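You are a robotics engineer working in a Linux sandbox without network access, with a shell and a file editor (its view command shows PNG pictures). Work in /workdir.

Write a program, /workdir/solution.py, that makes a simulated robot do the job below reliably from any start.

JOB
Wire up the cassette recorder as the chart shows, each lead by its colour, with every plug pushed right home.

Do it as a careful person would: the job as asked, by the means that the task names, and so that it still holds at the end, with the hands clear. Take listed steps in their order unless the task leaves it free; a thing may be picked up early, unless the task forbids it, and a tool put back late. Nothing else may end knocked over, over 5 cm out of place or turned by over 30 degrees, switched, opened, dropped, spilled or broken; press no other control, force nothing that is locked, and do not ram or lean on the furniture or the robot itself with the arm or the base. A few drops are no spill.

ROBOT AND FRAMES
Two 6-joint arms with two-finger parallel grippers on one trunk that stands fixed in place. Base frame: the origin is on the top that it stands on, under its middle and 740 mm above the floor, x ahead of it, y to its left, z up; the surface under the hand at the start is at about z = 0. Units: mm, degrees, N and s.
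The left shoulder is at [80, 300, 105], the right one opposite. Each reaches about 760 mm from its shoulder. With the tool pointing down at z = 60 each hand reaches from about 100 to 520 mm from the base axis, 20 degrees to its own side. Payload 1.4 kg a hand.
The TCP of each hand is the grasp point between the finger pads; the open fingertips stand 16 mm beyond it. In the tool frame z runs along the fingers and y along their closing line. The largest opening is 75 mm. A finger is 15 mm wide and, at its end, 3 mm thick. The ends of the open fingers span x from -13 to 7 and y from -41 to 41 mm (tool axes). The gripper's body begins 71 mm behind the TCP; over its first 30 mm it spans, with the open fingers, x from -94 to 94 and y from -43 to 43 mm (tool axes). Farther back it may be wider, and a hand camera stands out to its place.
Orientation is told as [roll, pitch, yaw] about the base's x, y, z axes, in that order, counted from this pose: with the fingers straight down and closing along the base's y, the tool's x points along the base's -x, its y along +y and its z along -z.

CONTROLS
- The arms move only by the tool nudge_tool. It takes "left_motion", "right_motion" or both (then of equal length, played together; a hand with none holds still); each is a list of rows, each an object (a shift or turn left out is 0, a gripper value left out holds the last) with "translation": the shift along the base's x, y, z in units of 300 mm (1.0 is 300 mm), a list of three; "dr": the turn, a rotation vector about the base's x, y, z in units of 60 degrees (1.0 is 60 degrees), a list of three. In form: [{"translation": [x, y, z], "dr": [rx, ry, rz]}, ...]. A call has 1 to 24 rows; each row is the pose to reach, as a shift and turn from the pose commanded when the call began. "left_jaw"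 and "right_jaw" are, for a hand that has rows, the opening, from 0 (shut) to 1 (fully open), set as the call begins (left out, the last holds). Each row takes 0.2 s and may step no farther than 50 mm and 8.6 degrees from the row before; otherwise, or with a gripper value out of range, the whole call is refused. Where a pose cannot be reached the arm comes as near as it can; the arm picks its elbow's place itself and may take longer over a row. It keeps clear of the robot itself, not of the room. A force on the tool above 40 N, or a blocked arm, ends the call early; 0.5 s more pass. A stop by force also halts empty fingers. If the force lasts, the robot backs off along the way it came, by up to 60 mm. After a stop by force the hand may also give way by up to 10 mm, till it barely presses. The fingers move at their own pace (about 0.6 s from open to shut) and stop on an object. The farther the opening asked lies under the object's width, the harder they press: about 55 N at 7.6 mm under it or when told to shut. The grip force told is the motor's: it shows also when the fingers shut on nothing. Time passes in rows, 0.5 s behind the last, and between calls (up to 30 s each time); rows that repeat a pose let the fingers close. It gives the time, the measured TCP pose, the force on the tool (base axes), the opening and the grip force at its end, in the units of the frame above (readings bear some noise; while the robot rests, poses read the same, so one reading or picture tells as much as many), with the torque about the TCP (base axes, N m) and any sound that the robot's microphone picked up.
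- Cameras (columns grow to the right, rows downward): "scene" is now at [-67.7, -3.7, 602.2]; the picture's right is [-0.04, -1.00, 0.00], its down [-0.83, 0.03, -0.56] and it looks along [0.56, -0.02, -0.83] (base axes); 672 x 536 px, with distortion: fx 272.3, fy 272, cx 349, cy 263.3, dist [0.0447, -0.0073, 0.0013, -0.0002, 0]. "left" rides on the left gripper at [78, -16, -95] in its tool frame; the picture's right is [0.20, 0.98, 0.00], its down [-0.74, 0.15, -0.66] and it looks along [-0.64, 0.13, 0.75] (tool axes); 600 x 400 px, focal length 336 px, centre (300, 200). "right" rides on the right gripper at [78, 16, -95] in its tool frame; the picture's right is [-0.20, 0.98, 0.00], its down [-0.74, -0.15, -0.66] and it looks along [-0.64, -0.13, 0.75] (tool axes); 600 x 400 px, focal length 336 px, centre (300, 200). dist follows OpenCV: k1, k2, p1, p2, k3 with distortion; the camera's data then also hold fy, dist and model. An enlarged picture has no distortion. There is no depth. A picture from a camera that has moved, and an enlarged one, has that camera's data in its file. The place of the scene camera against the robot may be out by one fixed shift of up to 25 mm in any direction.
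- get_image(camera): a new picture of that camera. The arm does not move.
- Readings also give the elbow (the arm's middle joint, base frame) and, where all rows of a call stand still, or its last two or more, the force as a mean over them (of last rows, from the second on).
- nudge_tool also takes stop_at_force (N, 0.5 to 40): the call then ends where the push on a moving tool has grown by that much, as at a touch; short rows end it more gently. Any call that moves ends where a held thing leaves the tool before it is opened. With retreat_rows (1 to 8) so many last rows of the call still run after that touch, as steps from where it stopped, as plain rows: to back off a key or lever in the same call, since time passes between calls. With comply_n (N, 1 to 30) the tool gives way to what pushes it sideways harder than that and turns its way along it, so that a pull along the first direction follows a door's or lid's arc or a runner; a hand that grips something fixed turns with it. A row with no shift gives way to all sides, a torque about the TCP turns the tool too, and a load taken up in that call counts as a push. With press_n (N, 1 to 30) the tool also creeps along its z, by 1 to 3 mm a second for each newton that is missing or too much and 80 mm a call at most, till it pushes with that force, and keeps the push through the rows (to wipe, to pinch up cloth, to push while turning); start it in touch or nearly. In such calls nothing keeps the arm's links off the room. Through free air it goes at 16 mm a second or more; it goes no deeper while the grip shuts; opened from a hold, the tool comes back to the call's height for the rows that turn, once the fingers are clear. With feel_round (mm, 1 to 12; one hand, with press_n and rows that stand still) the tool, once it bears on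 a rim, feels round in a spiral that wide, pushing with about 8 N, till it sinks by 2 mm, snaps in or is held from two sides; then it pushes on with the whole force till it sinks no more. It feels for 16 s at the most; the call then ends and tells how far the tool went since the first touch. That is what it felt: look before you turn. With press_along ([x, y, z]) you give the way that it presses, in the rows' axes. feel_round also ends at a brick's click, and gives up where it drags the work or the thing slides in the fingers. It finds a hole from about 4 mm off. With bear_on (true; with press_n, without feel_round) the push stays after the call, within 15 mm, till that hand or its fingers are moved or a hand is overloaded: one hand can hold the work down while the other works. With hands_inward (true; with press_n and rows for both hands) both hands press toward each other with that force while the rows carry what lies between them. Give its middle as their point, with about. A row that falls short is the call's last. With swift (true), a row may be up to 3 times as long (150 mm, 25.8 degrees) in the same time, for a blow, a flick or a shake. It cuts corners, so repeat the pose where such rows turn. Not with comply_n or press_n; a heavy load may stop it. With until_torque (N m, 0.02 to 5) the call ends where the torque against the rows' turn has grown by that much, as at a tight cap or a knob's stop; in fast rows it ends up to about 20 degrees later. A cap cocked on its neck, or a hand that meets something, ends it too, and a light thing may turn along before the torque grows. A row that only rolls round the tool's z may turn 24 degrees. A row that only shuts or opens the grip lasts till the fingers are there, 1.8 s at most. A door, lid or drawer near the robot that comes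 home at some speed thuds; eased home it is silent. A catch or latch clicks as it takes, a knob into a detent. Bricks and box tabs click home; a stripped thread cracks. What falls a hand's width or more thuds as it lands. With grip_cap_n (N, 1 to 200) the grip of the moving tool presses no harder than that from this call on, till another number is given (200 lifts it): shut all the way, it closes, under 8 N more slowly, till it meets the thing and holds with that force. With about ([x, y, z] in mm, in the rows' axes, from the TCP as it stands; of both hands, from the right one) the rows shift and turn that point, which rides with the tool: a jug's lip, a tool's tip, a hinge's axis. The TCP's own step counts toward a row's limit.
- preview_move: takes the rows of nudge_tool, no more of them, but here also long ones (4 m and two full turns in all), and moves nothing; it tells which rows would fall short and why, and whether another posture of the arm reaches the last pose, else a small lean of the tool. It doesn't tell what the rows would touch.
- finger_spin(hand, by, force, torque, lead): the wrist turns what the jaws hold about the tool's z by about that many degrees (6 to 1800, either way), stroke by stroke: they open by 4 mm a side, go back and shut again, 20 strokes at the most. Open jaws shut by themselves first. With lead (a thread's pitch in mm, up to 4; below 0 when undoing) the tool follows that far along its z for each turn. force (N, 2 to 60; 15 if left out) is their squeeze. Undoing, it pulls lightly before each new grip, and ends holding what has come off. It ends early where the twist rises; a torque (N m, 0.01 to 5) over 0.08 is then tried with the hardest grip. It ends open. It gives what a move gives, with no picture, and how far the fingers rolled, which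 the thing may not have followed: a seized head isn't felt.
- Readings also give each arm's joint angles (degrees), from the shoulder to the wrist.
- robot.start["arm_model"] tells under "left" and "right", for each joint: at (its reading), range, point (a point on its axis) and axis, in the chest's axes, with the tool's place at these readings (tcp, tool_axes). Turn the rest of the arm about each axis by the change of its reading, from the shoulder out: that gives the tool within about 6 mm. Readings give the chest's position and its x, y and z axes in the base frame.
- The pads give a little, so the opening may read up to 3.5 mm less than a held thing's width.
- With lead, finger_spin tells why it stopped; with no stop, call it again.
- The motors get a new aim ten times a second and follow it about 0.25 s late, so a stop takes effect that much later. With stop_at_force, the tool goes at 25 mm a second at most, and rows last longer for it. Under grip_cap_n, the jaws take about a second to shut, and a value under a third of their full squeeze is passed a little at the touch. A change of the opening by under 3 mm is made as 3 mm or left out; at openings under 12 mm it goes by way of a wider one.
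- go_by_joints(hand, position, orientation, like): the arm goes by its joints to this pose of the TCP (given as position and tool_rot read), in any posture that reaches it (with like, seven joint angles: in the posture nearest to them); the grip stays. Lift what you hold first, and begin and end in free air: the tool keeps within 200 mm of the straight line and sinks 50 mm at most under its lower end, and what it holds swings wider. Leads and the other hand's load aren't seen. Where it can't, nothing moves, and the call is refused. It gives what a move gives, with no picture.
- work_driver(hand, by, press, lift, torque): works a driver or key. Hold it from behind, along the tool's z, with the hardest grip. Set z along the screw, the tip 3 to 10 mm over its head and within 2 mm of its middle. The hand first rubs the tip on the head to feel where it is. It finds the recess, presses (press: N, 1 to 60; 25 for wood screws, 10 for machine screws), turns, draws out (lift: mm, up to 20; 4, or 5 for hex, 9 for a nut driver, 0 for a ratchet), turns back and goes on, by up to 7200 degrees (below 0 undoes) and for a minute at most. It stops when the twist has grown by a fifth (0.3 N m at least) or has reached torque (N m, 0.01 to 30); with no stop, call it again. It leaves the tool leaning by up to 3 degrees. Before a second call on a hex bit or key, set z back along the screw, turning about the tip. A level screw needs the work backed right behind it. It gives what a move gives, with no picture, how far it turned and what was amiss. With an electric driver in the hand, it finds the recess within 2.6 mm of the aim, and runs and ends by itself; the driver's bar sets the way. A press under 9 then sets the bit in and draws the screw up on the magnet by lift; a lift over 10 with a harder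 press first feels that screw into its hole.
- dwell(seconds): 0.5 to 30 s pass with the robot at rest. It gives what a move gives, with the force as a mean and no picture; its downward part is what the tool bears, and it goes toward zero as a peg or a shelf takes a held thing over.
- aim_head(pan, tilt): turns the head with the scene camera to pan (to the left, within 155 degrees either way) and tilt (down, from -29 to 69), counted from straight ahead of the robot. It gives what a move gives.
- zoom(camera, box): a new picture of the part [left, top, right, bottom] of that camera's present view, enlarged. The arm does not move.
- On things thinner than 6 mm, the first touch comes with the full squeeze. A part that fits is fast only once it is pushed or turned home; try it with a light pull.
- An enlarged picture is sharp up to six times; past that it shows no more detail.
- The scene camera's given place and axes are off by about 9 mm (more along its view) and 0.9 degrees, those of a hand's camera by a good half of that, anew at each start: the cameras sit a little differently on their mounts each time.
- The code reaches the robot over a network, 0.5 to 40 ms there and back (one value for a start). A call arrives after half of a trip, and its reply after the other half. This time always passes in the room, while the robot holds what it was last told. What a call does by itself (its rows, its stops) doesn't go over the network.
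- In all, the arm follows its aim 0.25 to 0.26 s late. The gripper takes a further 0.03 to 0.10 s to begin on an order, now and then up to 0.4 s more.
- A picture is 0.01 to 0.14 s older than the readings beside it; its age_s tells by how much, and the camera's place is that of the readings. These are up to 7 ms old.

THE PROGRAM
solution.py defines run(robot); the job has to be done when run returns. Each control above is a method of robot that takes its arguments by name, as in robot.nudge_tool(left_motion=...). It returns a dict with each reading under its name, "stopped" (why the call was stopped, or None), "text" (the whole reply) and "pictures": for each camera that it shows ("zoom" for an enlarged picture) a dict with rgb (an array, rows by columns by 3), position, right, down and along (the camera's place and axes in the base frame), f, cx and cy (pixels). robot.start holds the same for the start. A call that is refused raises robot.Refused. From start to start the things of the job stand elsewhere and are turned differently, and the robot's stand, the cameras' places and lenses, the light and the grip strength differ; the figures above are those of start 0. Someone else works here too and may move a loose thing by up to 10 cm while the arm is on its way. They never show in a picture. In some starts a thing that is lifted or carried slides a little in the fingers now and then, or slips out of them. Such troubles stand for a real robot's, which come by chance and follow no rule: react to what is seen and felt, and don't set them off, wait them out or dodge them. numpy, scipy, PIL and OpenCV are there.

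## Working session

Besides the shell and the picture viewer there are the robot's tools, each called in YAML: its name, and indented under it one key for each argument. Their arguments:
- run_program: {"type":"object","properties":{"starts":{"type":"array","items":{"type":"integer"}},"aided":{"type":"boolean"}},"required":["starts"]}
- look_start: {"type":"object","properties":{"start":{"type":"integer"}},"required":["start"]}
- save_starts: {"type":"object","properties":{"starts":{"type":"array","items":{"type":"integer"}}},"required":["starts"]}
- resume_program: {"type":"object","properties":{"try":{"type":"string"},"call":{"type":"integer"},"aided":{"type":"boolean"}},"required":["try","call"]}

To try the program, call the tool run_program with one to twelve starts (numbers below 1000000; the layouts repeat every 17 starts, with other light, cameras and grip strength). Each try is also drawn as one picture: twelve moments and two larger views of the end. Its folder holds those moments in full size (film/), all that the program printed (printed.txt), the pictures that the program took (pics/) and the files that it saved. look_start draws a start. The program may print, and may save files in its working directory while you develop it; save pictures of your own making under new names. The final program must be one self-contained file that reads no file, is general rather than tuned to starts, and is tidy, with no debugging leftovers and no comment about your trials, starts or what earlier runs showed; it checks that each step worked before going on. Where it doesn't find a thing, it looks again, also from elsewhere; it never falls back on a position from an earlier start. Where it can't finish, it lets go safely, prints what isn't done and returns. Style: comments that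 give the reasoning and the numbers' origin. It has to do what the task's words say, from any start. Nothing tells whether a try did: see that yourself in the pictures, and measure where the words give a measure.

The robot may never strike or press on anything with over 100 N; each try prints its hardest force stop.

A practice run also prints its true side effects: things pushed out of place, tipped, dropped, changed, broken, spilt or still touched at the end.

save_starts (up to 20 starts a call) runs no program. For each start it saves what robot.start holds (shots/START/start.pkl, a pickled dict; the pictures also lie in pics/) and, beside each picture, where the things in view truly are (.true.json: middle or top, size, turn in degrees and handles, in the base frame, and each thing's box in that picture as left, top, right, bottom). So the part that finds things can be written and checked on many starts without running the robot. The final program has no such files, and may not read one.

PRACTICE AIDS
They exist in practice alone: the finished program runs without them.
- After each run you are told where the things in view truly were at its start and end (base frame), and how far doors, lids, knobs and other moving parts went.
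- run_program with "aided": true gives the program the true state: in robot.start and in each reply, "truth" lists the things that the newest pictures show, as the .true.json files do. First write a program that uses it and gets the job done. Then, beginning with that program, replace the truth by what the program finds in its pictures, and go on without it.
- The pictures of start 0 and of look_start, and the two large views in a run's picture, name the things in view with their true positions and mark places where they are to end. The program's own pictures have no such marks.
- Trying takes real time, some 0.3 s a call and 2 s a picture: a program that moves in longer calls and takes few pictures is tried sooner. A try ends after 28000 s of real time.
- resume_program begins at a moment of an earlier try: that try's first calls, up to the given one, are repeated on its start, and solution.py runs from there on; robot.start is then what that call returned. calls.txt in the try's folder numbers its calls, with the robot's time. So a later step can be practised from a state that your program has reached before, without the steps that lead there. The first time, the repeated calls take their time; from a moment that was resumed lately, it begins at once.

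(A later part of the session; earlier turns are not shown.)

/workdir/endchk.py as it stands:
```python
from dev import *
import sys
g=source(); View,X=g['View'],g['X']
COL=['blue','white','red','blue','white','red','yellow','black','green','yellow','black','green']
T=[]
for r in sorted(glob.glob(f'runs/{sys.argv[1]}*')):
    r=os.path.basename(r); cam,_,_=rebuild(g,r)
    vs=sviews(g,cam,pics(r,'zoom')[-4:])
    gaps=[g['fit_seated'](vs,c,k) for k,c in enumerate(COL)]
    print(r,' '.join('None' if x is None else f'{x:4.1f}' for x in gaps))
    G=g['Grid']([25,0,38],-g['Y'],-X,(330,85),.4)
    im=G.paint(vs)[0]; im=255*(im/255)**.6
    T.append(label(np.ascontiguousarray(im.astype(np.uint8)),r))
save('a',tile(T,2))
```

run_program:
  starts: [2046,2047,2048,2049,2050,2051,2052,2053,2054,2055,2056,2057]

```text
start 2046: the program ran to its end; ended at 803 s after 667 calls; force stops 0; side effects: none; picture: runs/040_start2046/film.png
truly, at the start (base frame, mm): white lead middle [144.0, 61.0, 3.0]; white plug middle [245.0, 73.0, 6.0], turned -100.0 degrees; white plug middle [234.0, 14.0, 7.0], turned -100.0 degrees; red lead middle [245.0, 18.0, 3.0]; red plug middle [337.0, 62.0, 6.0], turned -82.0 degrees; red plug middle [346.0, 3.0, 6.0], turned -82.0 degrees; blue lead middle [174.0, 228.0, 3.0]; blue plug middle [273.0, 252.0, 6.0], turned -94.0 degrees; blue plug middle [269.0, 192.0, 6.0], turned -94.0 degrees; green lead middle [236.0, -370.0, 3.0]; green plug middle [332.0, -334.0, 6.0], turned -87.0 degrees; green plug middle [335.0, -394.0, 6.0], turned -87.0 degrees; yellow lead middle [226.0, -96.0, 3.0]; yellow plug middle [324.0, -65.0, 6.0], turned -90.0 degrees; yellow plug middle [324.0, -125.0, 6.0], turned -90.0 degrees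; black lead middle [182.0, -194.0, 3.0]
truly, at the end (base frame, mm): white lead middle [307.0, 102.0, 19.0]; white plug middle [393.0, 174.0, 38.0], turned -90.0 degrees; white plug middle [393.0, 19.0, 38.0], turned -90.0 degrees; red lead middle [304.0, 51.0, 20.0]; red plug middle [393.0, 126.0, 38.0], turned -90.0 degrees; red plug middle [393.0, -25.0, 38.0], turned -90.0 degrees; blue lead middle [308.0, 157.0, 24.0]; blue plug middle [393.0, 250.0, 38.0], turned -90.0 degrees; blue plug middle [393.0, 63.0, 38.0], turned -90.0 degrees; green lead middle [310.0, -256.0, 25.0]; green plug middle [393.0, -157.0, 38.0], turned -90.0 degrees; green plug middle [393.0, -354.0, 38.0], turned -90.0 degrees; yellow lead middle [303.0, -142.0, 20.0]; yellow plug middle [393.0, -69.0, 38.0], turned -90.0 degrees; yellow plug middle [393.0, -215.0, 38.0], turned -90.0 degrees; black lead middle [306.0, -197.0, 20.0]
All six leads are plugged in and home.

start 2047: the program ran to its end; ended at 842 s after 709 calls; force stops 0; side effects: none; picture: runs/040_start2047/film.png
truly, at the start (base frame, mm): white lead middle [169.0, -51.0, 3.0]; white plug middle [266.0, -20.0, 6.0], turned -89.0 degrees; white plug middle [267.0, -80.0, 6.0], turned -89.0 degrees; red lead middle [254.0, -106.0, 4.0]; red plug middle [350.0, -78.0, 6.0], turned -88.0 degrees; red plug middle [352.0, -138.0, 6.0], turned -88.0 degrees; blue lead middle [238.0, 106.0, 3.0]; blue plug middle [297.0, 189.0, 6.0], turned -52.0 degrees; blue plug middle [333.0, 142.0, 6.0], turned -52.0 degrees; green lead middle [254.0, -365.0, 3.0]; green plug middle [350.0, -401.0, 6.0], turned -128.0 degrees; green plug middle [313.0, -448.0, 6.0], turned -128.0 degrees; yellow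 lead middle [186.0, -185.0, 3.0]; yellow plug middle [283.0, -151.0, 6.0], turned -88.0 degrees; yellow plug middle [285.0, -211.0, 6.0], turned -88.0 degrees; black lead middle [262.0, -261.0, 3.0]
truly, at the end (base frame, mm): white lead middle [306.0, -14.0, 21.0]; white plug middle [393.0, 74.0, 38.0], turned -90.0 degrees; white plug middle [393.0, -81.0, 38.0], turned -90.0 degrees; red lead middle [304.0, -45.0, 21.0]; red plug middle [393.0, 26.0, 38.0], turned -90.0 degrees; red plug middle [393.0, -125.0, 38.0], turned -91.0 degrees; blue lead middle [308.0, 56.0, 26.0]; blue plug middle [393.0, 150.0, 38.0], turned -90.0 degrees; blue plug middle [393.0, -37.0, 38.0], turned -90.0 degrees; green lead middle [310.0, -356.0, 26.0]; green plug middle [393.0, -257.0, 38.0], turned -90.0 degrees; green plug middle [393.0, -454.0, 38.0], turned -90.0 degrees; yellow lead middle [303.0, -241.0, 20.0]; yellow plug middle [393.0, -169.0, 38.0], turned -90.0 degrees; yellow plug middle [393.0, -315.0, 38.0], turned -90.0 degrees; black lead middle [306.0, -296.0, 20.0]
All six leads are plugged in and home.

start 2048: the program ran to its end; ended at 964 s after 775 calls; force stops 0; side effects: none; picture: runs/040_start2048/film.png
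truly, at the start (base frame, mm): white lead middle [167.0, 111.0, 5.0]; white plug middle [270.0, 120.0, 7.0], turned -99.0 degrees; white plug middle [254.0, 62.0, 7.0], turned -101.0 degrees; red lead middle [245.0, 67.0, 3.0]; red plug middle [345.0, 90.0, 6.0], turned -95.0 degrees; red plug middle [340.0, 30.0, 6.0], turned -95.0 degrees; blue lead middle [176.0, 169.0, 3.0]; blue plug middle [258.0, 230.0, 6.0], turned -71.0 degrees; blue plug middle [278.0, 173.0, 6.0], turned -71.0 degrees; green lead middle [180.0, -233.0, 4.0]; green plug middle [281.0, -234.0, 7.0], turned -106.0 degrees; green plug middle [265.0, -292.0, 6.0], turned -108.0 degrees; yellow lead middle [248.0, -46.0, 3.0]; yellow plug middle [344.0, -13.0, 6.0], turned -88.0 degrees; yellow plug middle [346.0, -73.0, 6.0], turned -88.0 degrees; black lead middle [198.0, -167.0, 4.0]
truly, at the end (base frame, mm): white lead middle [307.0, 159.0, 23.0]; white plug middle [393.0, 224.0, 38.0], turned -90.0 degrees; white plug middle [393.0, 69.0, 38.0], turned -90.0 degrees; red lead middle [303.0, 100.0, 20.0]; red plug middle [393.0, 176.0, 38.0], turned -90.0 degrees; red plug middle [393.0, 25.0, 38.0], turned -90.0 degrees; blue lead middle [308.0, 207.0, 26.0]; blue plug middle [393.0, 300.0, 38.0], turned -90.0 degrees; blue plug middle [393.0, 113.0, 38.0], turned -90.0 degrees; green lead middle [310.0, -205.0, 24.0]; green plug middle [393.0, -107.0, 38.0], turned -90.0 degrees; green plug middle [393.0, -304.0, 38.0], turned -91.0 degrees; yellow lead middle [306.0, -106.0, 21.0]; yellow plug middle [393.0, -19.0, 38.0], turned -90.0 degrees; yellow plug middle [393.0, -165.0, 38.0], turned -90.0 degrees; black lead middle [306.0, -136.0, 23.0]
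All six leads are plugged in and home.

start 2049: the program ran to its end; ended at 832 s after 690 calls; force stops 0; side effects: none; picture: runs/040_start2049/film.png
truly, at the start (base frame, mm): white lead middle [225.0, 121.0, 3.0]; white plug middle [303.0, 186.0, 6.0], turned -67.0 degrees; white plug middle [326.0, 131.0, 6.0], turned -67.0 degrees; red lead middle [241.0, 33.0, 3.0]; red plug middle [336.0, 71.0, 6.0], turned -86.0 degrees; red plug middle [341.0, 11.0, 6.0], turned -86.0 degrees; blue lead middle [245.0, 328.0, 3.0]; blue plug middle [344.0, 352.0, 6.0], turned -94.0 degrees; blue plug middle [340.0, 292.0, 6.0], turned -94.0 degrees; green lead middle [194.0, -288.0, 3.0]; green plug middle [285.0, -241.0, 6.0], turned -80.0 degrees; green plug middle [295.0, -301.0, 6.0], turned -80.0 degrees; yellow lead middle [201.0, -78.0, 5.0]; yellow plug middle [292.0, -29.0, 6.0], turned -78.0 degrees; yellow plug middle [300.0, -86.0, 6.0], turned -79.0 degrees; black lead middle [217.0, -148.0, 4.0]
truly, at the end (base frame, mm): white lead middle [304.0, 147.0, 20.0]; white plug middle [393.0, 224.0, 38.0], turned -90.0 degrees; white plug middle [393.0, 69.0, 38.0], turned -90.0 degrees; red lead middle [303.0, 101.0, 21.0]; red plug middle [393.0, 176.0, 38.0], turned -90.0 degrees; red plug middle [393.0, 25.0, 38.0], turned -90.0 degrees; blue lead middle [308.0, 206.0, 25.0]; blue plug middle [393.0, 300.0, 38.0], turned -90.0 degrees; blue plug middle [393.0, 113.0, 38.0], turned -90.0 degrees; green lead middle [311.0, -206.0, 24.0]; green plug middle [393.0, -107.0, 38.0], turned -90.0 degrees; green plug middle [393.0, -304.0, 38.0], turned -90.0 degrees; yellow lead middle [306.0, -82.0, 20.0]; yellow plug middle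 [393.0, -19.0, 38.0], turned -90.0 degrees; yellow plug middle [393.0, -165.0, 38.0], turned -90.0 degrees; black lead middle [305.0, -146.0, 21.0]
All six leads are plugged in and home.

start 2050: the program ran to its end; ended at 741 s after 599 calls; force stops 0; side effects: none; picture: runs/040_start2050/film.png
truly, at the start (base frame, mm): white lead middle [168.0, 26.0, 4.0]; white plug middle [259.0, 72.0, 6.0], turned -81.0 degrees; white plug middle [268.0, 12.0, 7.0], turned -81.0 degrees; red lead middle [249.0, 26.0, 3.0]; red plug middle [348.0, 52.0, 6.0], turned -93.0 degrees; red plug middle [345.0, -8.0, 6.0], turned -93.0 degrees; blue lead middle [231.0, 240.0, 3.0]; blue plug middle [328.0, 272.0, 6.0], turned -89.0 degrees; blue plug middle [329.0, 212.0, 6.0], turned -89.0 degrees; green lead middle [175.0, -373.0, 3.0]; green plug middle [258.0, -313.0, 6.0], turned -71.0 degrees; green plug middle [277.0, -370.0, 6.0], turned -71.0 degrees; yellow lead middle [195.0, -104.0, 3.0]; yellow plug middle [286.0, -59.0, 6.0], turned -81.0 degrees; yellow plug middle [296.0, -118.0, 6.0], turned -81.0 degrees; black lead middle [258.0, -214.0, 3.0]
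truly, at the end (base frame, mm): white lead middle [304.0, 96.0, 21.0]; white plug middle [393.0, 174.0, 38.0], turned -90.0 degrees; white plug middle [393.0, 19.0, 38.0], turned -90.0 degrees; red lead middle [304.0, 50.0, 20.0]; red plug middle [393.0, 126.0, 38.0], turned -90.0 degrees; red plug middle [393.0, -25.0, 38.0], turned -90.0 degrees; blue lead middle [308.0, 157.0, 24.0]; blue plug middle [393.0, 250.0, 38.0], turned -90.0 degrees; blue plug middle [393.0, 63.0, 38.0], turned -90.0 degrees; green lead middle [311.0, -256.0, 23.0]; green plug middle [393.0, -157.0, 38.0], turned -90.0 degrees; green plug middle [393.0, -354.0, 38.0], turned -90.0 degrees; yellow lead middle [302.0, -142.0, 22.0]; yellow plug middle [393.0, -69.0, 38.0], turned -90.0 degrees; yellow plug middle [393.0, -215.0, 38.0], turned -90.0 degrees; black lead middle [306.0, -196.0, 20.0]
All six leads are plugged in and home.

start 2051: the program ran to its end; ended at 921 s after 764 calls; force stops 0; side effects: none; picture: runs/040_start2051/film.png
truly, at the start (base frame, mm): white lead middle [173.0, 12.0, 3.0]; white plug middle [273.0, 34.0, 6.0], turned -95.0 degrees; white plug middle [268.0, -26.0, 6.0], turned -95.0 degrees; red lead middle [254.0, -89.0, 3.0]; red plug middle [344.0, -40.0, 6.0], turned -79.0 degrees; red plug middle [356.0, -99.0, 6.0], turned -79.0 degrees; blue lead middle [223.0, 155.0, 3.0]; blue plug middle [325.0, 159.0, 6.0], turned -105.0 degrees; blue plug middle [309.0, 101.0, 6.0], turned -105.0 degrees; green lead middle [150.0, -435.0, 3.0]; green plug middle [236.0, -381.0, 6.0], turned -75.0 degrees; green plug middle [251.0, -439.0, 6.0], turned -75.0 degrees; yellow lead middle [206.0, -227.0, 3.0]; yellow plug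 middle [302.0, -190.0, 6.0], turned -86.0 degrees; yellow plug middle [306.0, -250.0, 6.0], turned -86.0 degrees; black lead middle [166.0, -345.0, 3.0]
truly, at the end (base frame, mm): white lead middle [304.0, -4.0, 21.0]; white plug middle [393.0, 74.0, 38.0], turned -90.0 degrees; white plug middle [393.0, -81.0, 38.0], turned -90.0 degrees; red lead middle [304.0, -50.0, 20.0]; red plug middle [393.0, 26.0, 38.0], turned -90.0 degrees; red plug middle [393.0, -125.0, 38.0], turned -90.0 degrees; blue lead middle [308.0, 57.0, 24.0]; blue plug middle [393.0, 150.0, 38.0], turned -90.0 degrees; blue plug middle [393.0, -37.0, 38.0], turned -90.0 degrees; green lead middle [310.0, -356.0, 25.0]; green plug middle [393.0, -257.0, 38.0], turned -90.0 degrees; green plug middle [393.0, -454.0, 38.0], turned -91.0 degrees; yellow lead middle [303.0, -242.0, 20.0]; yellow plug middle [393.0, -169.0, 38.0], turned -90.0 degrees; yellow plug middle [393.0, -315.0, 38.0], turned -90.0 degrees; black lead middle [306.0, -296.0, 21.0]
All six leads are plugged in and home.

start 2052: the program ran to its end; ended at 689 s after 559 calls; force stops 0; side effects: none; picture: runs/040_start2052/film.png
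truly, at the start (base frame, mm): white lead middle [239.0, 43.0, 3.0]; white plug middle [333.0, 82.0, 6.0], turned -85.0 degrees; white plug middle [338.0, 22.0, 6.0], turned -85.0 degrees; red lead middle [231.0, -38.0, 3.0]; red plug middle [331.0, -18.0, 6.0], turned -96.0 degrees; red plug middle [325.0, -78.0, 6.0], turned -96.0 degrees; blue lead middle [239.0, 167.0, 3.0]; blue plug middle [332.0, 207.0, 6.0], turned -84.0 degrees; blue plug middle [338.0, 147.0, 6.0], turned -84.0 degrees; green lead middle [251.0, -345.0, 3.0]; green plug middle [352.0, -350.0, 6.0], turned -108.0 degrees; green plug middle [331.0, -407.0, 6.0], turned -111.0 degrees; yellow lead middle [251.0, -165.0, 3.0]; yellow plug middle [345.0, -126.0, 6.0], turned -84.0 degrees; yellow plug middle [351.0, -186.0, 6.0], turned -84.0 degrees; black lead middle [213.0, -255.0, 3.0]
truly, at the end (base frame, mm): white lead middle [304.0, 47.0, 20.0]; white plug middle [393.0, 124.0, 38.0], turned -90.0 degrees; white plug middle [393.0, -31.0, 38.0], turned -90.0 degrees; red lead middle [303.0, 1.0, 20.0]; red plug middle [393.0, 76.0, 38.0], turned -90.0 degrees; red plug middle [393.0, -75.0, 38.0], turned -90.0 degrees; blue lead middle [308.0, 106.0, 25.0]; blue plug middle [393.0, 200.0, 38.0], turned -90.0 degrees; blue plug middle [393.0, 13.0, 38.0], turned -90.0 degrees; green lead middle [310.0, -306.0, 26.0]; green plug middle [393.0, -207.0, 38.0], turned -90.0 degrees; green plug middle [393.0, -404.0, 38.0], turned -90.0 degrees; yellow lead middle [303.0, -192.0, 20.0]; yellow plug middle [393.0, -119.0, 38.0], turned -90.0 degrees; yellow plug middle [393.0, -265.0, 38.0], turned -90.0 degrees; black lead middle [305.0, -246.0, 22.0]
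All six leads are plugged in and home.

start 2053: the program ran to its end; ended at 1080 s after 910 calls; force stops 0; side effects: none; picture: runs/040_start2053/film.png
truly, at the start (base frame, mm): white lead middle [236.0, 121.0, 3.0]; white plug middle [337.0, 148.0, 6.0], turned -108.0 degrees; white plug middle [318.0, 91.0, 6.0], turned -108.0 degrees; red lead middle [254.0, 2.0, 3.0]; red plug middle [348.0, 43.0, 6.0], turned -83.0 degrees; red plug middle [355.0, -16.0, 6.0], turned -83.0 degrees; blue lead middle [129.0, 129.0, 3.0]; blue plug middle [219.0, 176.0, 6.0], turned -80.0 degrees; blue plug middle [230.0, 117.0, 6.0], turned -80.0 degrees; green lead middle [178.0, -350.0, 3.0]; green plug middle [260.0, -289.0, 6.0], turned -71.0 degrees; green plug middle [280.0, -346.0, 6.0], turned -71.0 degrees; yellow lead middle [199.0, -85.0, 3.0]; yellow plug middle [299.0, -67.0, 6.0], turned -96.0 degrees; yellow plug middle [292.0, -127.0, 6.0], turned -97.0 degrees; black lead middle [204.0, -164.0, 3.0]
truly, at the end (base frame, mm): white lead middle [315.0, 98.0, 18.0]; white plug middle [393.0, 174.0, 38.0], turned -90.0 degrees; white plug middle [393.0, 19.0, 38.0], turned -90.0 degrees; red lead middle [303.0, 51.0, 22.0]; red plug middle [393.0, 126.0, 38.0], turned -90.0 degrees; red plug middle [393.0, -25.0, 38.0], turned -90.0 degrees; blue lead middle [332.0, 131.0, 26.0]; blue plug middle [393.0, 250.0, 38.0], turned -89.0 degrees; blue plug middle [393.0, 63.0, 38.0], turned -90.0 degrees; green lead middle [310.0, -256.0, 25.0]; green plug middle [393.0, -157.0, 38.0], turned -90.0 degrees; green plug middle [393.0, -354.0, 38.0], turned -90.0 degrees; yellow lead middle [304.0, -150.0, 20.0]; yellow plug middle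 [393.0, -69.0, 38.0], turned -90.0 degrees; yellow plug middle [393.0, -215.0, 38.0], turned -90.0 degrees; black lead middle [305.0, -196.0, 22.0]
All six leads are plugged in and home.

start 2054: the program ran to its end; ended at 789 s after 667 calls; force stops 0; side effects: none; picture: runs/040_start2054/film.png
truly, at the start (base frame, mm): white lead middle [212.0, 130.0, 5.0]; white plug middle [314.0, 137.0, 6.0], turned -104.0 degrees; white plug middle [299.0, 79.0, 6.0], turned -105.0 degrees; red lead middle [241.0, -4.0, 3.0]; red plug middle [339.0, 26.0, 6.0], turned -90.0 degrees; red plug middle [339.0, -34.0, 6.0], turned -90.0 degrees; blue lead middle [188.0, 191.0, 4.0]; blue plug middle [265.0, 262.0, 6.0], turned -63.0 degrees; blue plug middle [286.0, 206.0, 7.0], turned -63.0 degrees; green lead middle [170.0, -305.0, 3.0]; green plug middle [264.0, -267.0, 6.0], turned -85.0 degrees; green plug middle [269.0, -327.0, 6.0], turned -85.0 degrees; yellow lead middle [186.0, -110.0, 3.0]; yellow plug middle [270.0, -51.0, 6.0], turned -73.0 degrees; yellow plug middle [288.0, -109.0, 6.0], turned -73.0 degrees; black lead middle [234.0, -143.0, 4.0]
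truly, at the end (base frame, mm): white lead middle [304.0, 97.0, 20.0]; white plug middle [393.0, 174.0, 38.0], turned -90.0 degrees; white plug middle [393.0, 19.0, 38.0], turned -90.0 degrees; red lead middle [303.0, 51.0, 21.0]; red plug middle [393.0, 126.0, 38.0], turned -90.0 degrees; red plug middle [393.0, -25.0, 38.0], turned -90.0 degrees; blue lead middle [310.0, 157.0, 21.0]; blue plug middle [393.0, 250.0, 38.0], turned -90.0 degrees; blue plug middle [393.0, 63.0, 38.0], turned -91.0 degrees; green lead middle [310.0, -255.0, 25.0]; green plug middle [393.0, -157.0, 38.0], turned -90.0 degrees; green plug middle [393.0, -354.0, 38.0], turned -90.0 degrees; yellow lead middle [303.0, -142.0, 20.0]; yellow plug middle [393.0, -69.0, 38.0], turned -90.0 degrees; yellow plug middle [393.0, -215.0, 38.0], turned -90.0 degrees; black lead middle [305.0, -196.0, 22.0]
All six leads are plugged in and home.

start 2055: the program ran to its end; ended at 657 s after 543 calls; force stops 0; side effects: none; picture: runs/040_start2055/film.png
truly, at the start (base frame, mm): white lead middle [237.0, 117.0, 3.0]; white plug middle [337.0, 138.0, 6.0], turned -96.0 degrees; white plug middle [331.0, 78.0, 6.0], turned -96.0 degrees; red lead middle [259.0, -3.0, 3.0]; red plug middle [357.0, 27.0, 6.0], turned -90.0 degrees; red plug middle [357.0, -33.0, 6.0], turned -90.0 degrees; blue lead middle [255.0, 225.0, 3.0]; blue plug middle [348.0, 268.0, 6.0], turned -82.0 degrees; blue plug middle [356.0, 209.0, 6.0], turned -82.0 degrees; green lead middle [222.0, -350.0, 3.0]; green plug middle [318.0, -316.0, 6.0], turned -88.0 degrees; green plug middle [320.0, -376.0, 6.0], turned -88.0 degrees; yellow lead middle [255.0, -118.0, 3.0]; yellow plug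 middle [353.0, -87.0, 6.0], turned -90.0 degrees; yellow plug middle [353.0, -147.0, 6.0], turned -90.0 degrees; black lead middle [248.0, -265.0, 3.0]
truly, at the end (base frame, mm): white lead middle [304.0, 97.0, 20.0]; white plug middle [393.0, 174.0, 38.0], turned -90.0 degrees; white plug middle [393.0, 19.0, 38.0], turned -90.0 degrees; red lead middle [303.0, 52.0, 21.0]; red plug middle [393.0, 126.0, 38.0], turned -90.0 degrees; red plug middle [393.0, -25.0, 38.0], turned -90.0 degrees; blue lead middle [308.0, 156.0, 25.0]; blue plug middle [393.0, 250.0, 38.0], turned -90.0 degrees; blue plug middle [393.0, 63.0, 38.0], turned -90.0 degrees; green lead middle [310.0, -256.0, 25.0]; green plug middle [393.0, -157.0, 38.0], turned -90.0 degrees; green plug middle [393.0, -354.0, 38.0], turned -91.0 degrees; yellow lead middle [303.0, -141.0, 20.0]; yellow plug middle [393.0, -69.0, 38.0], turned -90.0 degrees; yellow plug middle [393.0, -215.0, 38.0], turned -90.0 degrees; black lead middle [305.0, -196.0, 22.0]
All six leads are plugged in and home.

start 2056: the program ran to its end; ended at 789 s after 660 calls; force stops 0; side effects: none; picture: runs/040_start2056/film.png
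truly, at the start (base frame, mm): white lead middle [177.0, 85.0, 3.0]; white plug middle [264.0, 137.0, 6.0], turned -77.0 degrees; white plug middle [278.0, 78.0, 6.0], turned -77.0 degrees; red lead middle [222.0, 0.0, 3.0]; red plug middle [319.0, 31.0, 6.0], turned -89.0 degrees; red plug middle [320.0, -29.0, 6.0], turned -89.0 degrees; blue lead middle [242.0, 227.0, 3.0]; blue plug middle [342.0, 247.0, 6.0], turned -96.0 degrees; blue plug middle [336.0, 187.0, 6.0], turned -96.0 degrees; green lead middle [170.0, -294.0, 3.0]; green plug middle [272.0, -300.0, 6.0], turned -111.0 degrees; green plug middle [251.0, -356.0, 6.0], turned -111.0 degrees; yellow lead middle [205.0, -85.0, 3.0]; yellow plug middle [307.0, -82.0, 6.0], turned -106.0 degrees; yellow plug middle [291.0, -140.0, 6.0], turned -106.0 degrees; black lead middle [240.0, -243.0, 3.0]
truly, at the end (base frame, mm): white lead middle [304.0, 97.0, 20.0]; white plug middle [393.0, 174.0, 38.0], turned -90.0 degrees; white plug middle [393.0, 19.0, 38.0], turned -90.0 degrees; red lead middle [303.0, 51.0, 21.0]; red plug middle [393.0, 126.0, 38.0], turned -90.0 degrees; red plug middle [393.0, -25.0, 38.0], turned -90.0 degrees; blue lead middle [308.0, 156.0, 25.0]; blue plug middle [393.0, 250.0, 38.0], turned -90.0 degrees; blue plug middle [393.0, 63.0, 38.0], turned -90.0 degrees; green lead middle [310.0, -256.0, 27.0]; green plug middle [393.0, -157.0, 38.0], turned -90.0 degrees; green plug middle [393.0, -354.0, 38.0], turned -90.0 degrees; yellow lead middle [303.0, -143.0, 20.0]; yellow plug middle [393.0, -69.0, 38.0], turned -90.0 degrees; yellow plug middle [393.0, -215.0, 38.0], turned -90.0 degrees; black lead middle [306.0, -189.0, 23.0]
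All six leads are plugged in and home.

start 2057: the program ran to its end; ended at 754 s after 622 calls; force stops 0; side effects: none; picture: runs/040_start2057/film.png
truly, at the start (base frame, mm): white lead middle [229.0, 98.0, 3.0]; white plug middle [316.0, 151.0, 6.0], turned -76.0 degrees; white plug middle [331.0, 93.0, 6.0], turned -76.0 degrees; red lead middle [215.0, -8.0, 3.0]; red plug middle [310.0, 31.0, 6.0], turned -85.0 degrees; red plug middle [315.0, -28.0, 6.0], turned -85.0 degrees; blue lead middle [177.0, 239.0, 3.0]; blue plug middle [276.0, 262.0, 6.0], turned -94.0 degrees; blue plug middle [272.0, 202.0, 6.0], turned -94.0 degrees; green lead middle [245.0, -361.0, 3.0]; green plug middle [324.0, -298.0, 6.0], turned -69.0 degrees; green plug middle [346.0, -353.0, 6.0], turned -69.0 degrees; yellow lead middle [227.0, -121.0, 3.0]; yellow plug middle [318.0, -75.0, 6.0], turned -81.0 degrees; yellow plug middle [328.0, -134.0, 6.0], turned -81.0 degrees; black lead middle [196.0, -199.0, 3.0]
truly, at the end (base frame, mm): white lead middle [304.0, 96.0, 20.0]; white plug middle [393.0, 174.0, 38.0], turned -90.0 degrees; white plug middle [393.0, 19.0, 38.0], turned -90.0 degrees; red lead middle [303.0, 51.0, 21.0]; red plug middle [393.0, 126.0, 38.0], turned -90.0 degrees; red plug middle [393.0, -25.0, 38.0], turned -90.0 degrees; blue lead middle [308.0, 156.0, 25.0]; blue plug middle [393.0, 250.0, 38.0], turned -90.0 degrees; blue plug middle [393.0, 63.0, 38.0], turned -90.0 degrees; green lead middle [310.0, -255.0, 26.0]; green plug middle [393.0, -157.0, 38.0], turned -90.0 degrees; green plug middle [393.0, -354.0, 38.0], turned -90.0 degrees; yellow lead middle [304.0, -149.0, 20.0]; yellow plug middle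 [393.0, -69.0, 38.0], turned -90.0 degrees; yellow plug middle [393.0, -215.0, 38.0], turned -90.0 degrees; black lead middle [305.0, -197.0, 23.0]
All six leads are plugged in and home.
```

```bash
cd /workdir && python3 endchk.py 040 2>&1 | tail -40; cat runs/040_start2053/printed.txt | head
```

```text
040_start2046 -0.5  0.1 -0.7 -0.5  0.0 -0.6  0.1  0.3 -0.6  0.1 -0.7 -0.5
040_start2047 -0.6 -0.1 -0.2 -0.7  0.0 -0.4 -0.1  0.3 -0.6  0.1  0.4 -0.5
040_start2048  0.1  0.2 -0.6 -0.4 -0.2 -0.5 -0.1  0.3 -0.6  0.1 -0.4 -0.7
040_start2049 -0.5 -0.0 -0.4 -0.4 -0.1 -0.5 -0.2  0.3 -0.7  0.1 -0.1 -0.7
040_start2050 -0.2  0.0 -0.3 -0.4 -0.1 -0.5 -0.2  0.3 -0.7  0.0 -0.3 -0.6
040_start2051 -0.2 -0.1 -0.7 -0.8 -0.2 -0.6 -0.0 -0.5 -0.9 -0.1 -0.4 -0.6
040_start2052 -0.5 -0.2 -0.4 -0.6 -0.1 -0.4  0.0 -0.4 -0.6  0.1 -0.2 -0.4
040_start2053 -0.5  0.1 -0.4 -0.5 -0.0 -0.5 -0.1  0.3 -0.7  0.2 -0.4 -0.6
040_start2054 -0.5 -0.1 -0.7 -0.5 -0.2 -0.7  0.1  0.3 -0.7  0.2 -0.5 -0.7
040_start2055 -0.2 -0.1 -0.6 -0.4 -0.1 -0.4  0.1  0.2 -0.5  0.2 -0.4 -0.5
040_start2056 -0.4  0.1 -0.0 -0.1  0.4 -0.6 -0.2 -0.6 -0.8 -0.1 -0.2 -0.7
040_start2057 -0.2 -0.3 -0.0 -0.4 -0.1 -0.6 -0.0  0.4 -0.7  0.1  0.5 -0.6
All six leads are plugged in and home.
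```

View /workdir/runs/040_start2053/film.png

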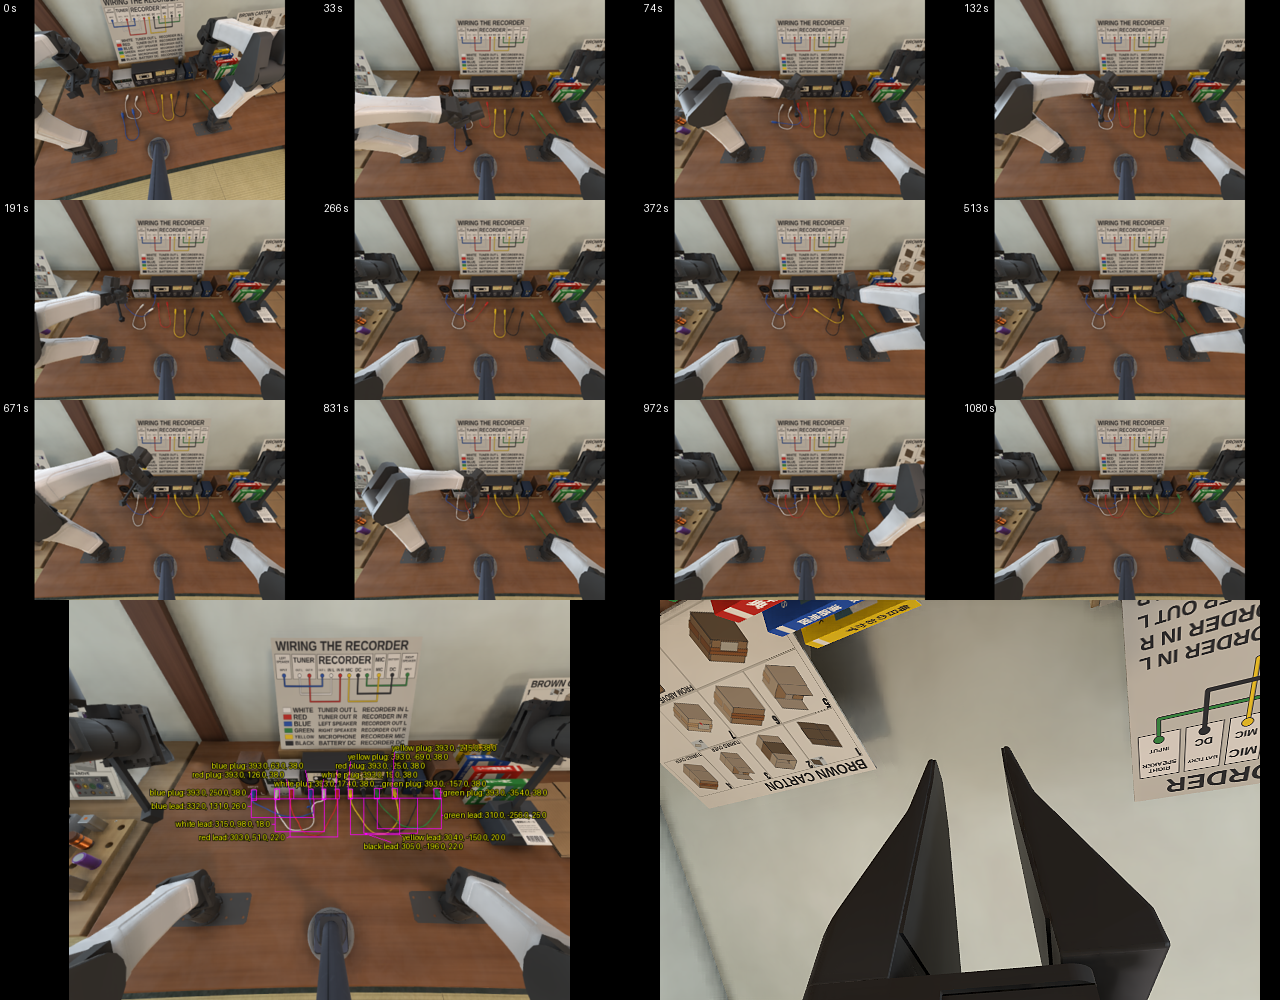

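View /workdir/v/a.png

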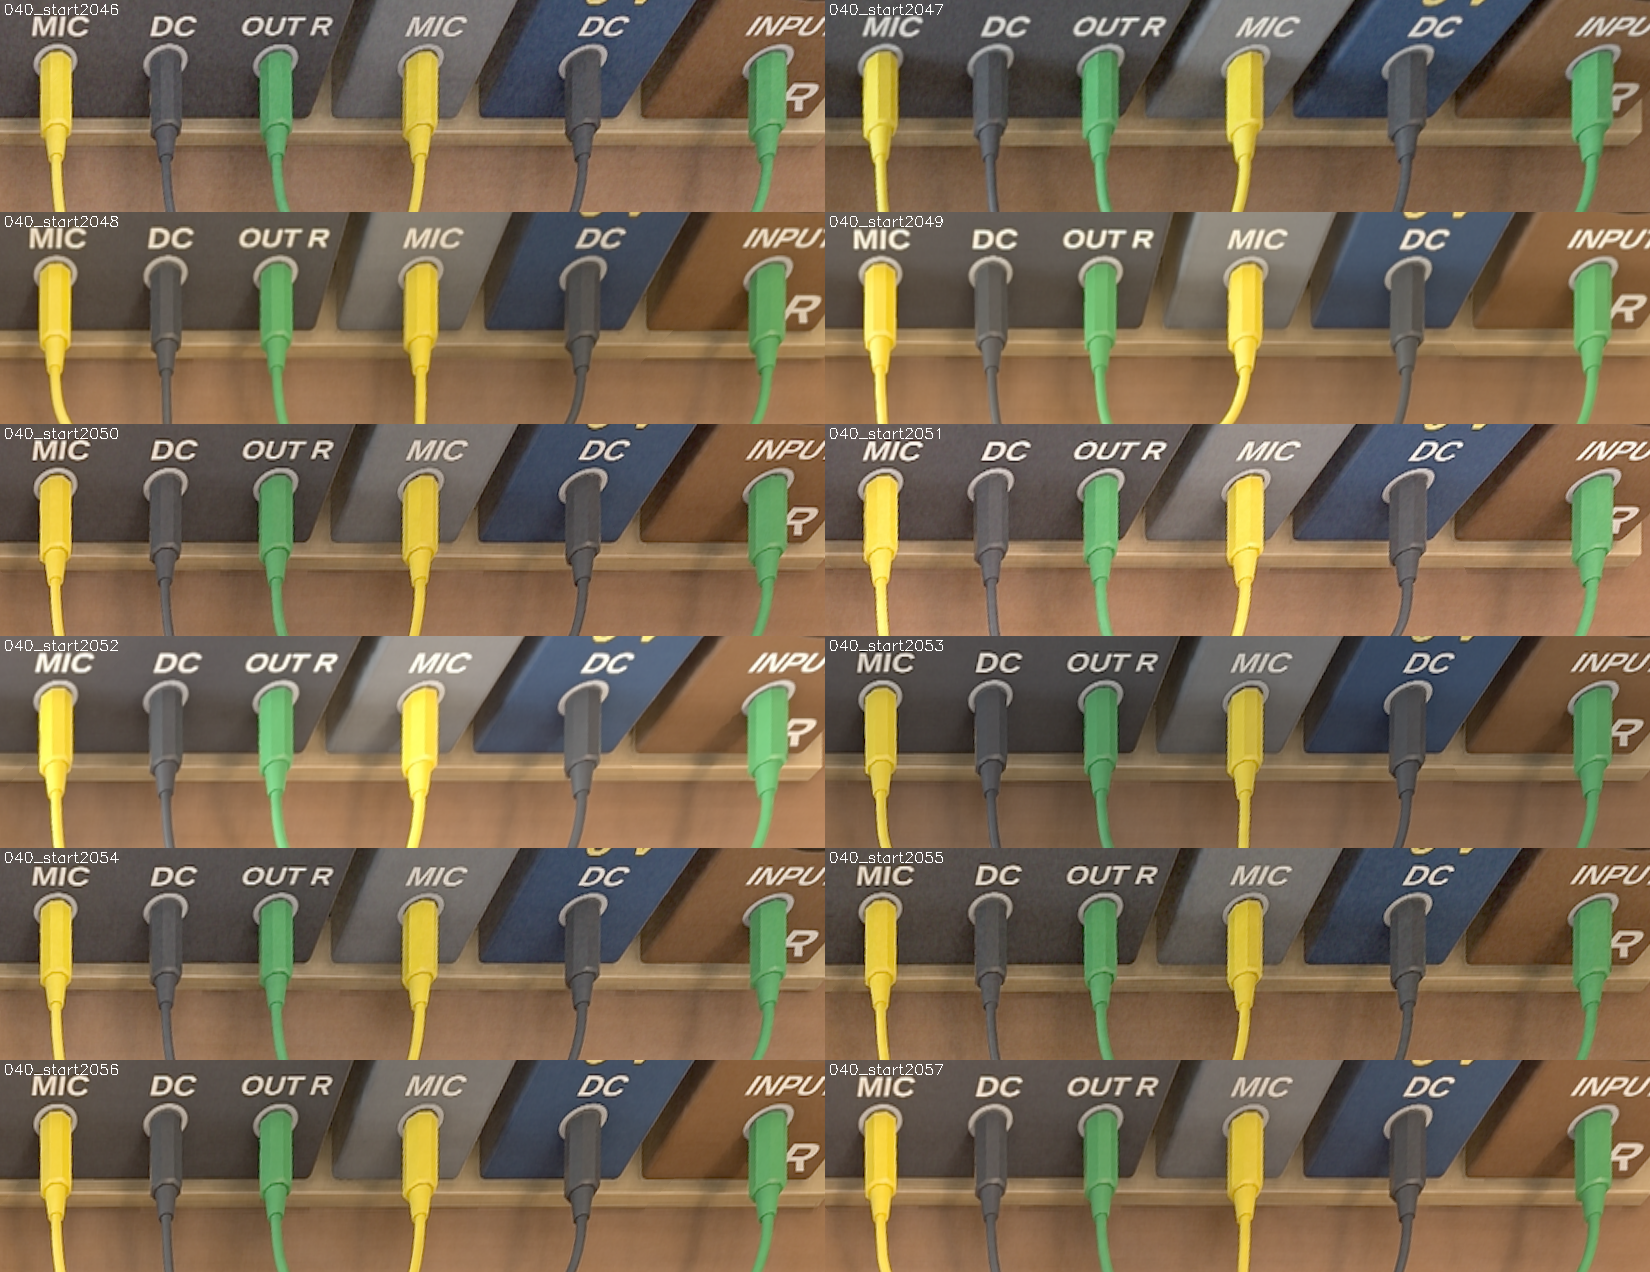

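```bash
cd /workdir && cat cl.py; echo ------; cat cl2.py; echo ------; sed -n 1,12p runs/040_start2053/calls.txt | cut -c1-260; echo; for d in runs/040_*; do echo $d; grep -io "slip[a-z ]*\|left the [a-z]*\|thud[a-z ]*\|blocked[a-z ]*\|lost[a-z ]*" $d/calls.txt | sort | uniq -c; done
```

```text
import sys,re
for r in sys.argv[1:]:
    L=[l.split() for l in open(f'runs/{r}/calls.txt')]
    s=''.join({'nudge_tool':'n','preview_move':'p','zoom':'z','get_image':'i','aim_head':'a'}[l[3]] for l in L)
    print('==',r); last=0
    for m in re.finditer('zzzz',s):
        seg=s[last:m.start()]
        if seg: print(last+1,L[last][1],re.sub('p{3,}',lambda k:f'[{len(k.group())}p]',seg))
        last=m.end()
------
import sys,re
for r in sys.argv[1:]:
    L=[l.split() for l in open(f'runs/{r}/calls.txt')]
    s=''.join({'nudge_tool':'n','preview_move':'p','zoom':'z','get_image':'i','aim_head':'a'}[l[3]] for l in L)
    print('==',r)
    for m in re.finditer('zzzz',s):
        e=m.start()
        if e>40: print(e,' '.join(f'{float(L[k][1])-float(L[k-1][1]):.1f}' if s[k]=='n' else s[k] for k in range(e-15,e)))
------
1 0.1 s zoom
2 1.7 s nudge_tool
3 1.8 s preview_move
4 3.7 s nudge_tool
5 3.7 s zoom
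6 5.7 s nudge_tool
7 5.7 s preview_move
8 7.6 s nudge_tool
9 8.8 s aim_head
10 8.8 s get_image
11 8.8 s zoom
12 8.8 s zoom

runs/040_start2046
runs/040_start2047
runs/040_start2048
runs/040_start2049
runs/040_start2050
runs/040_start2051
runs/040_start2052
runs/040_start2053
runs/040_start2054
runs/040_start2055
runs/040_start2056
runs/040_start2057
```

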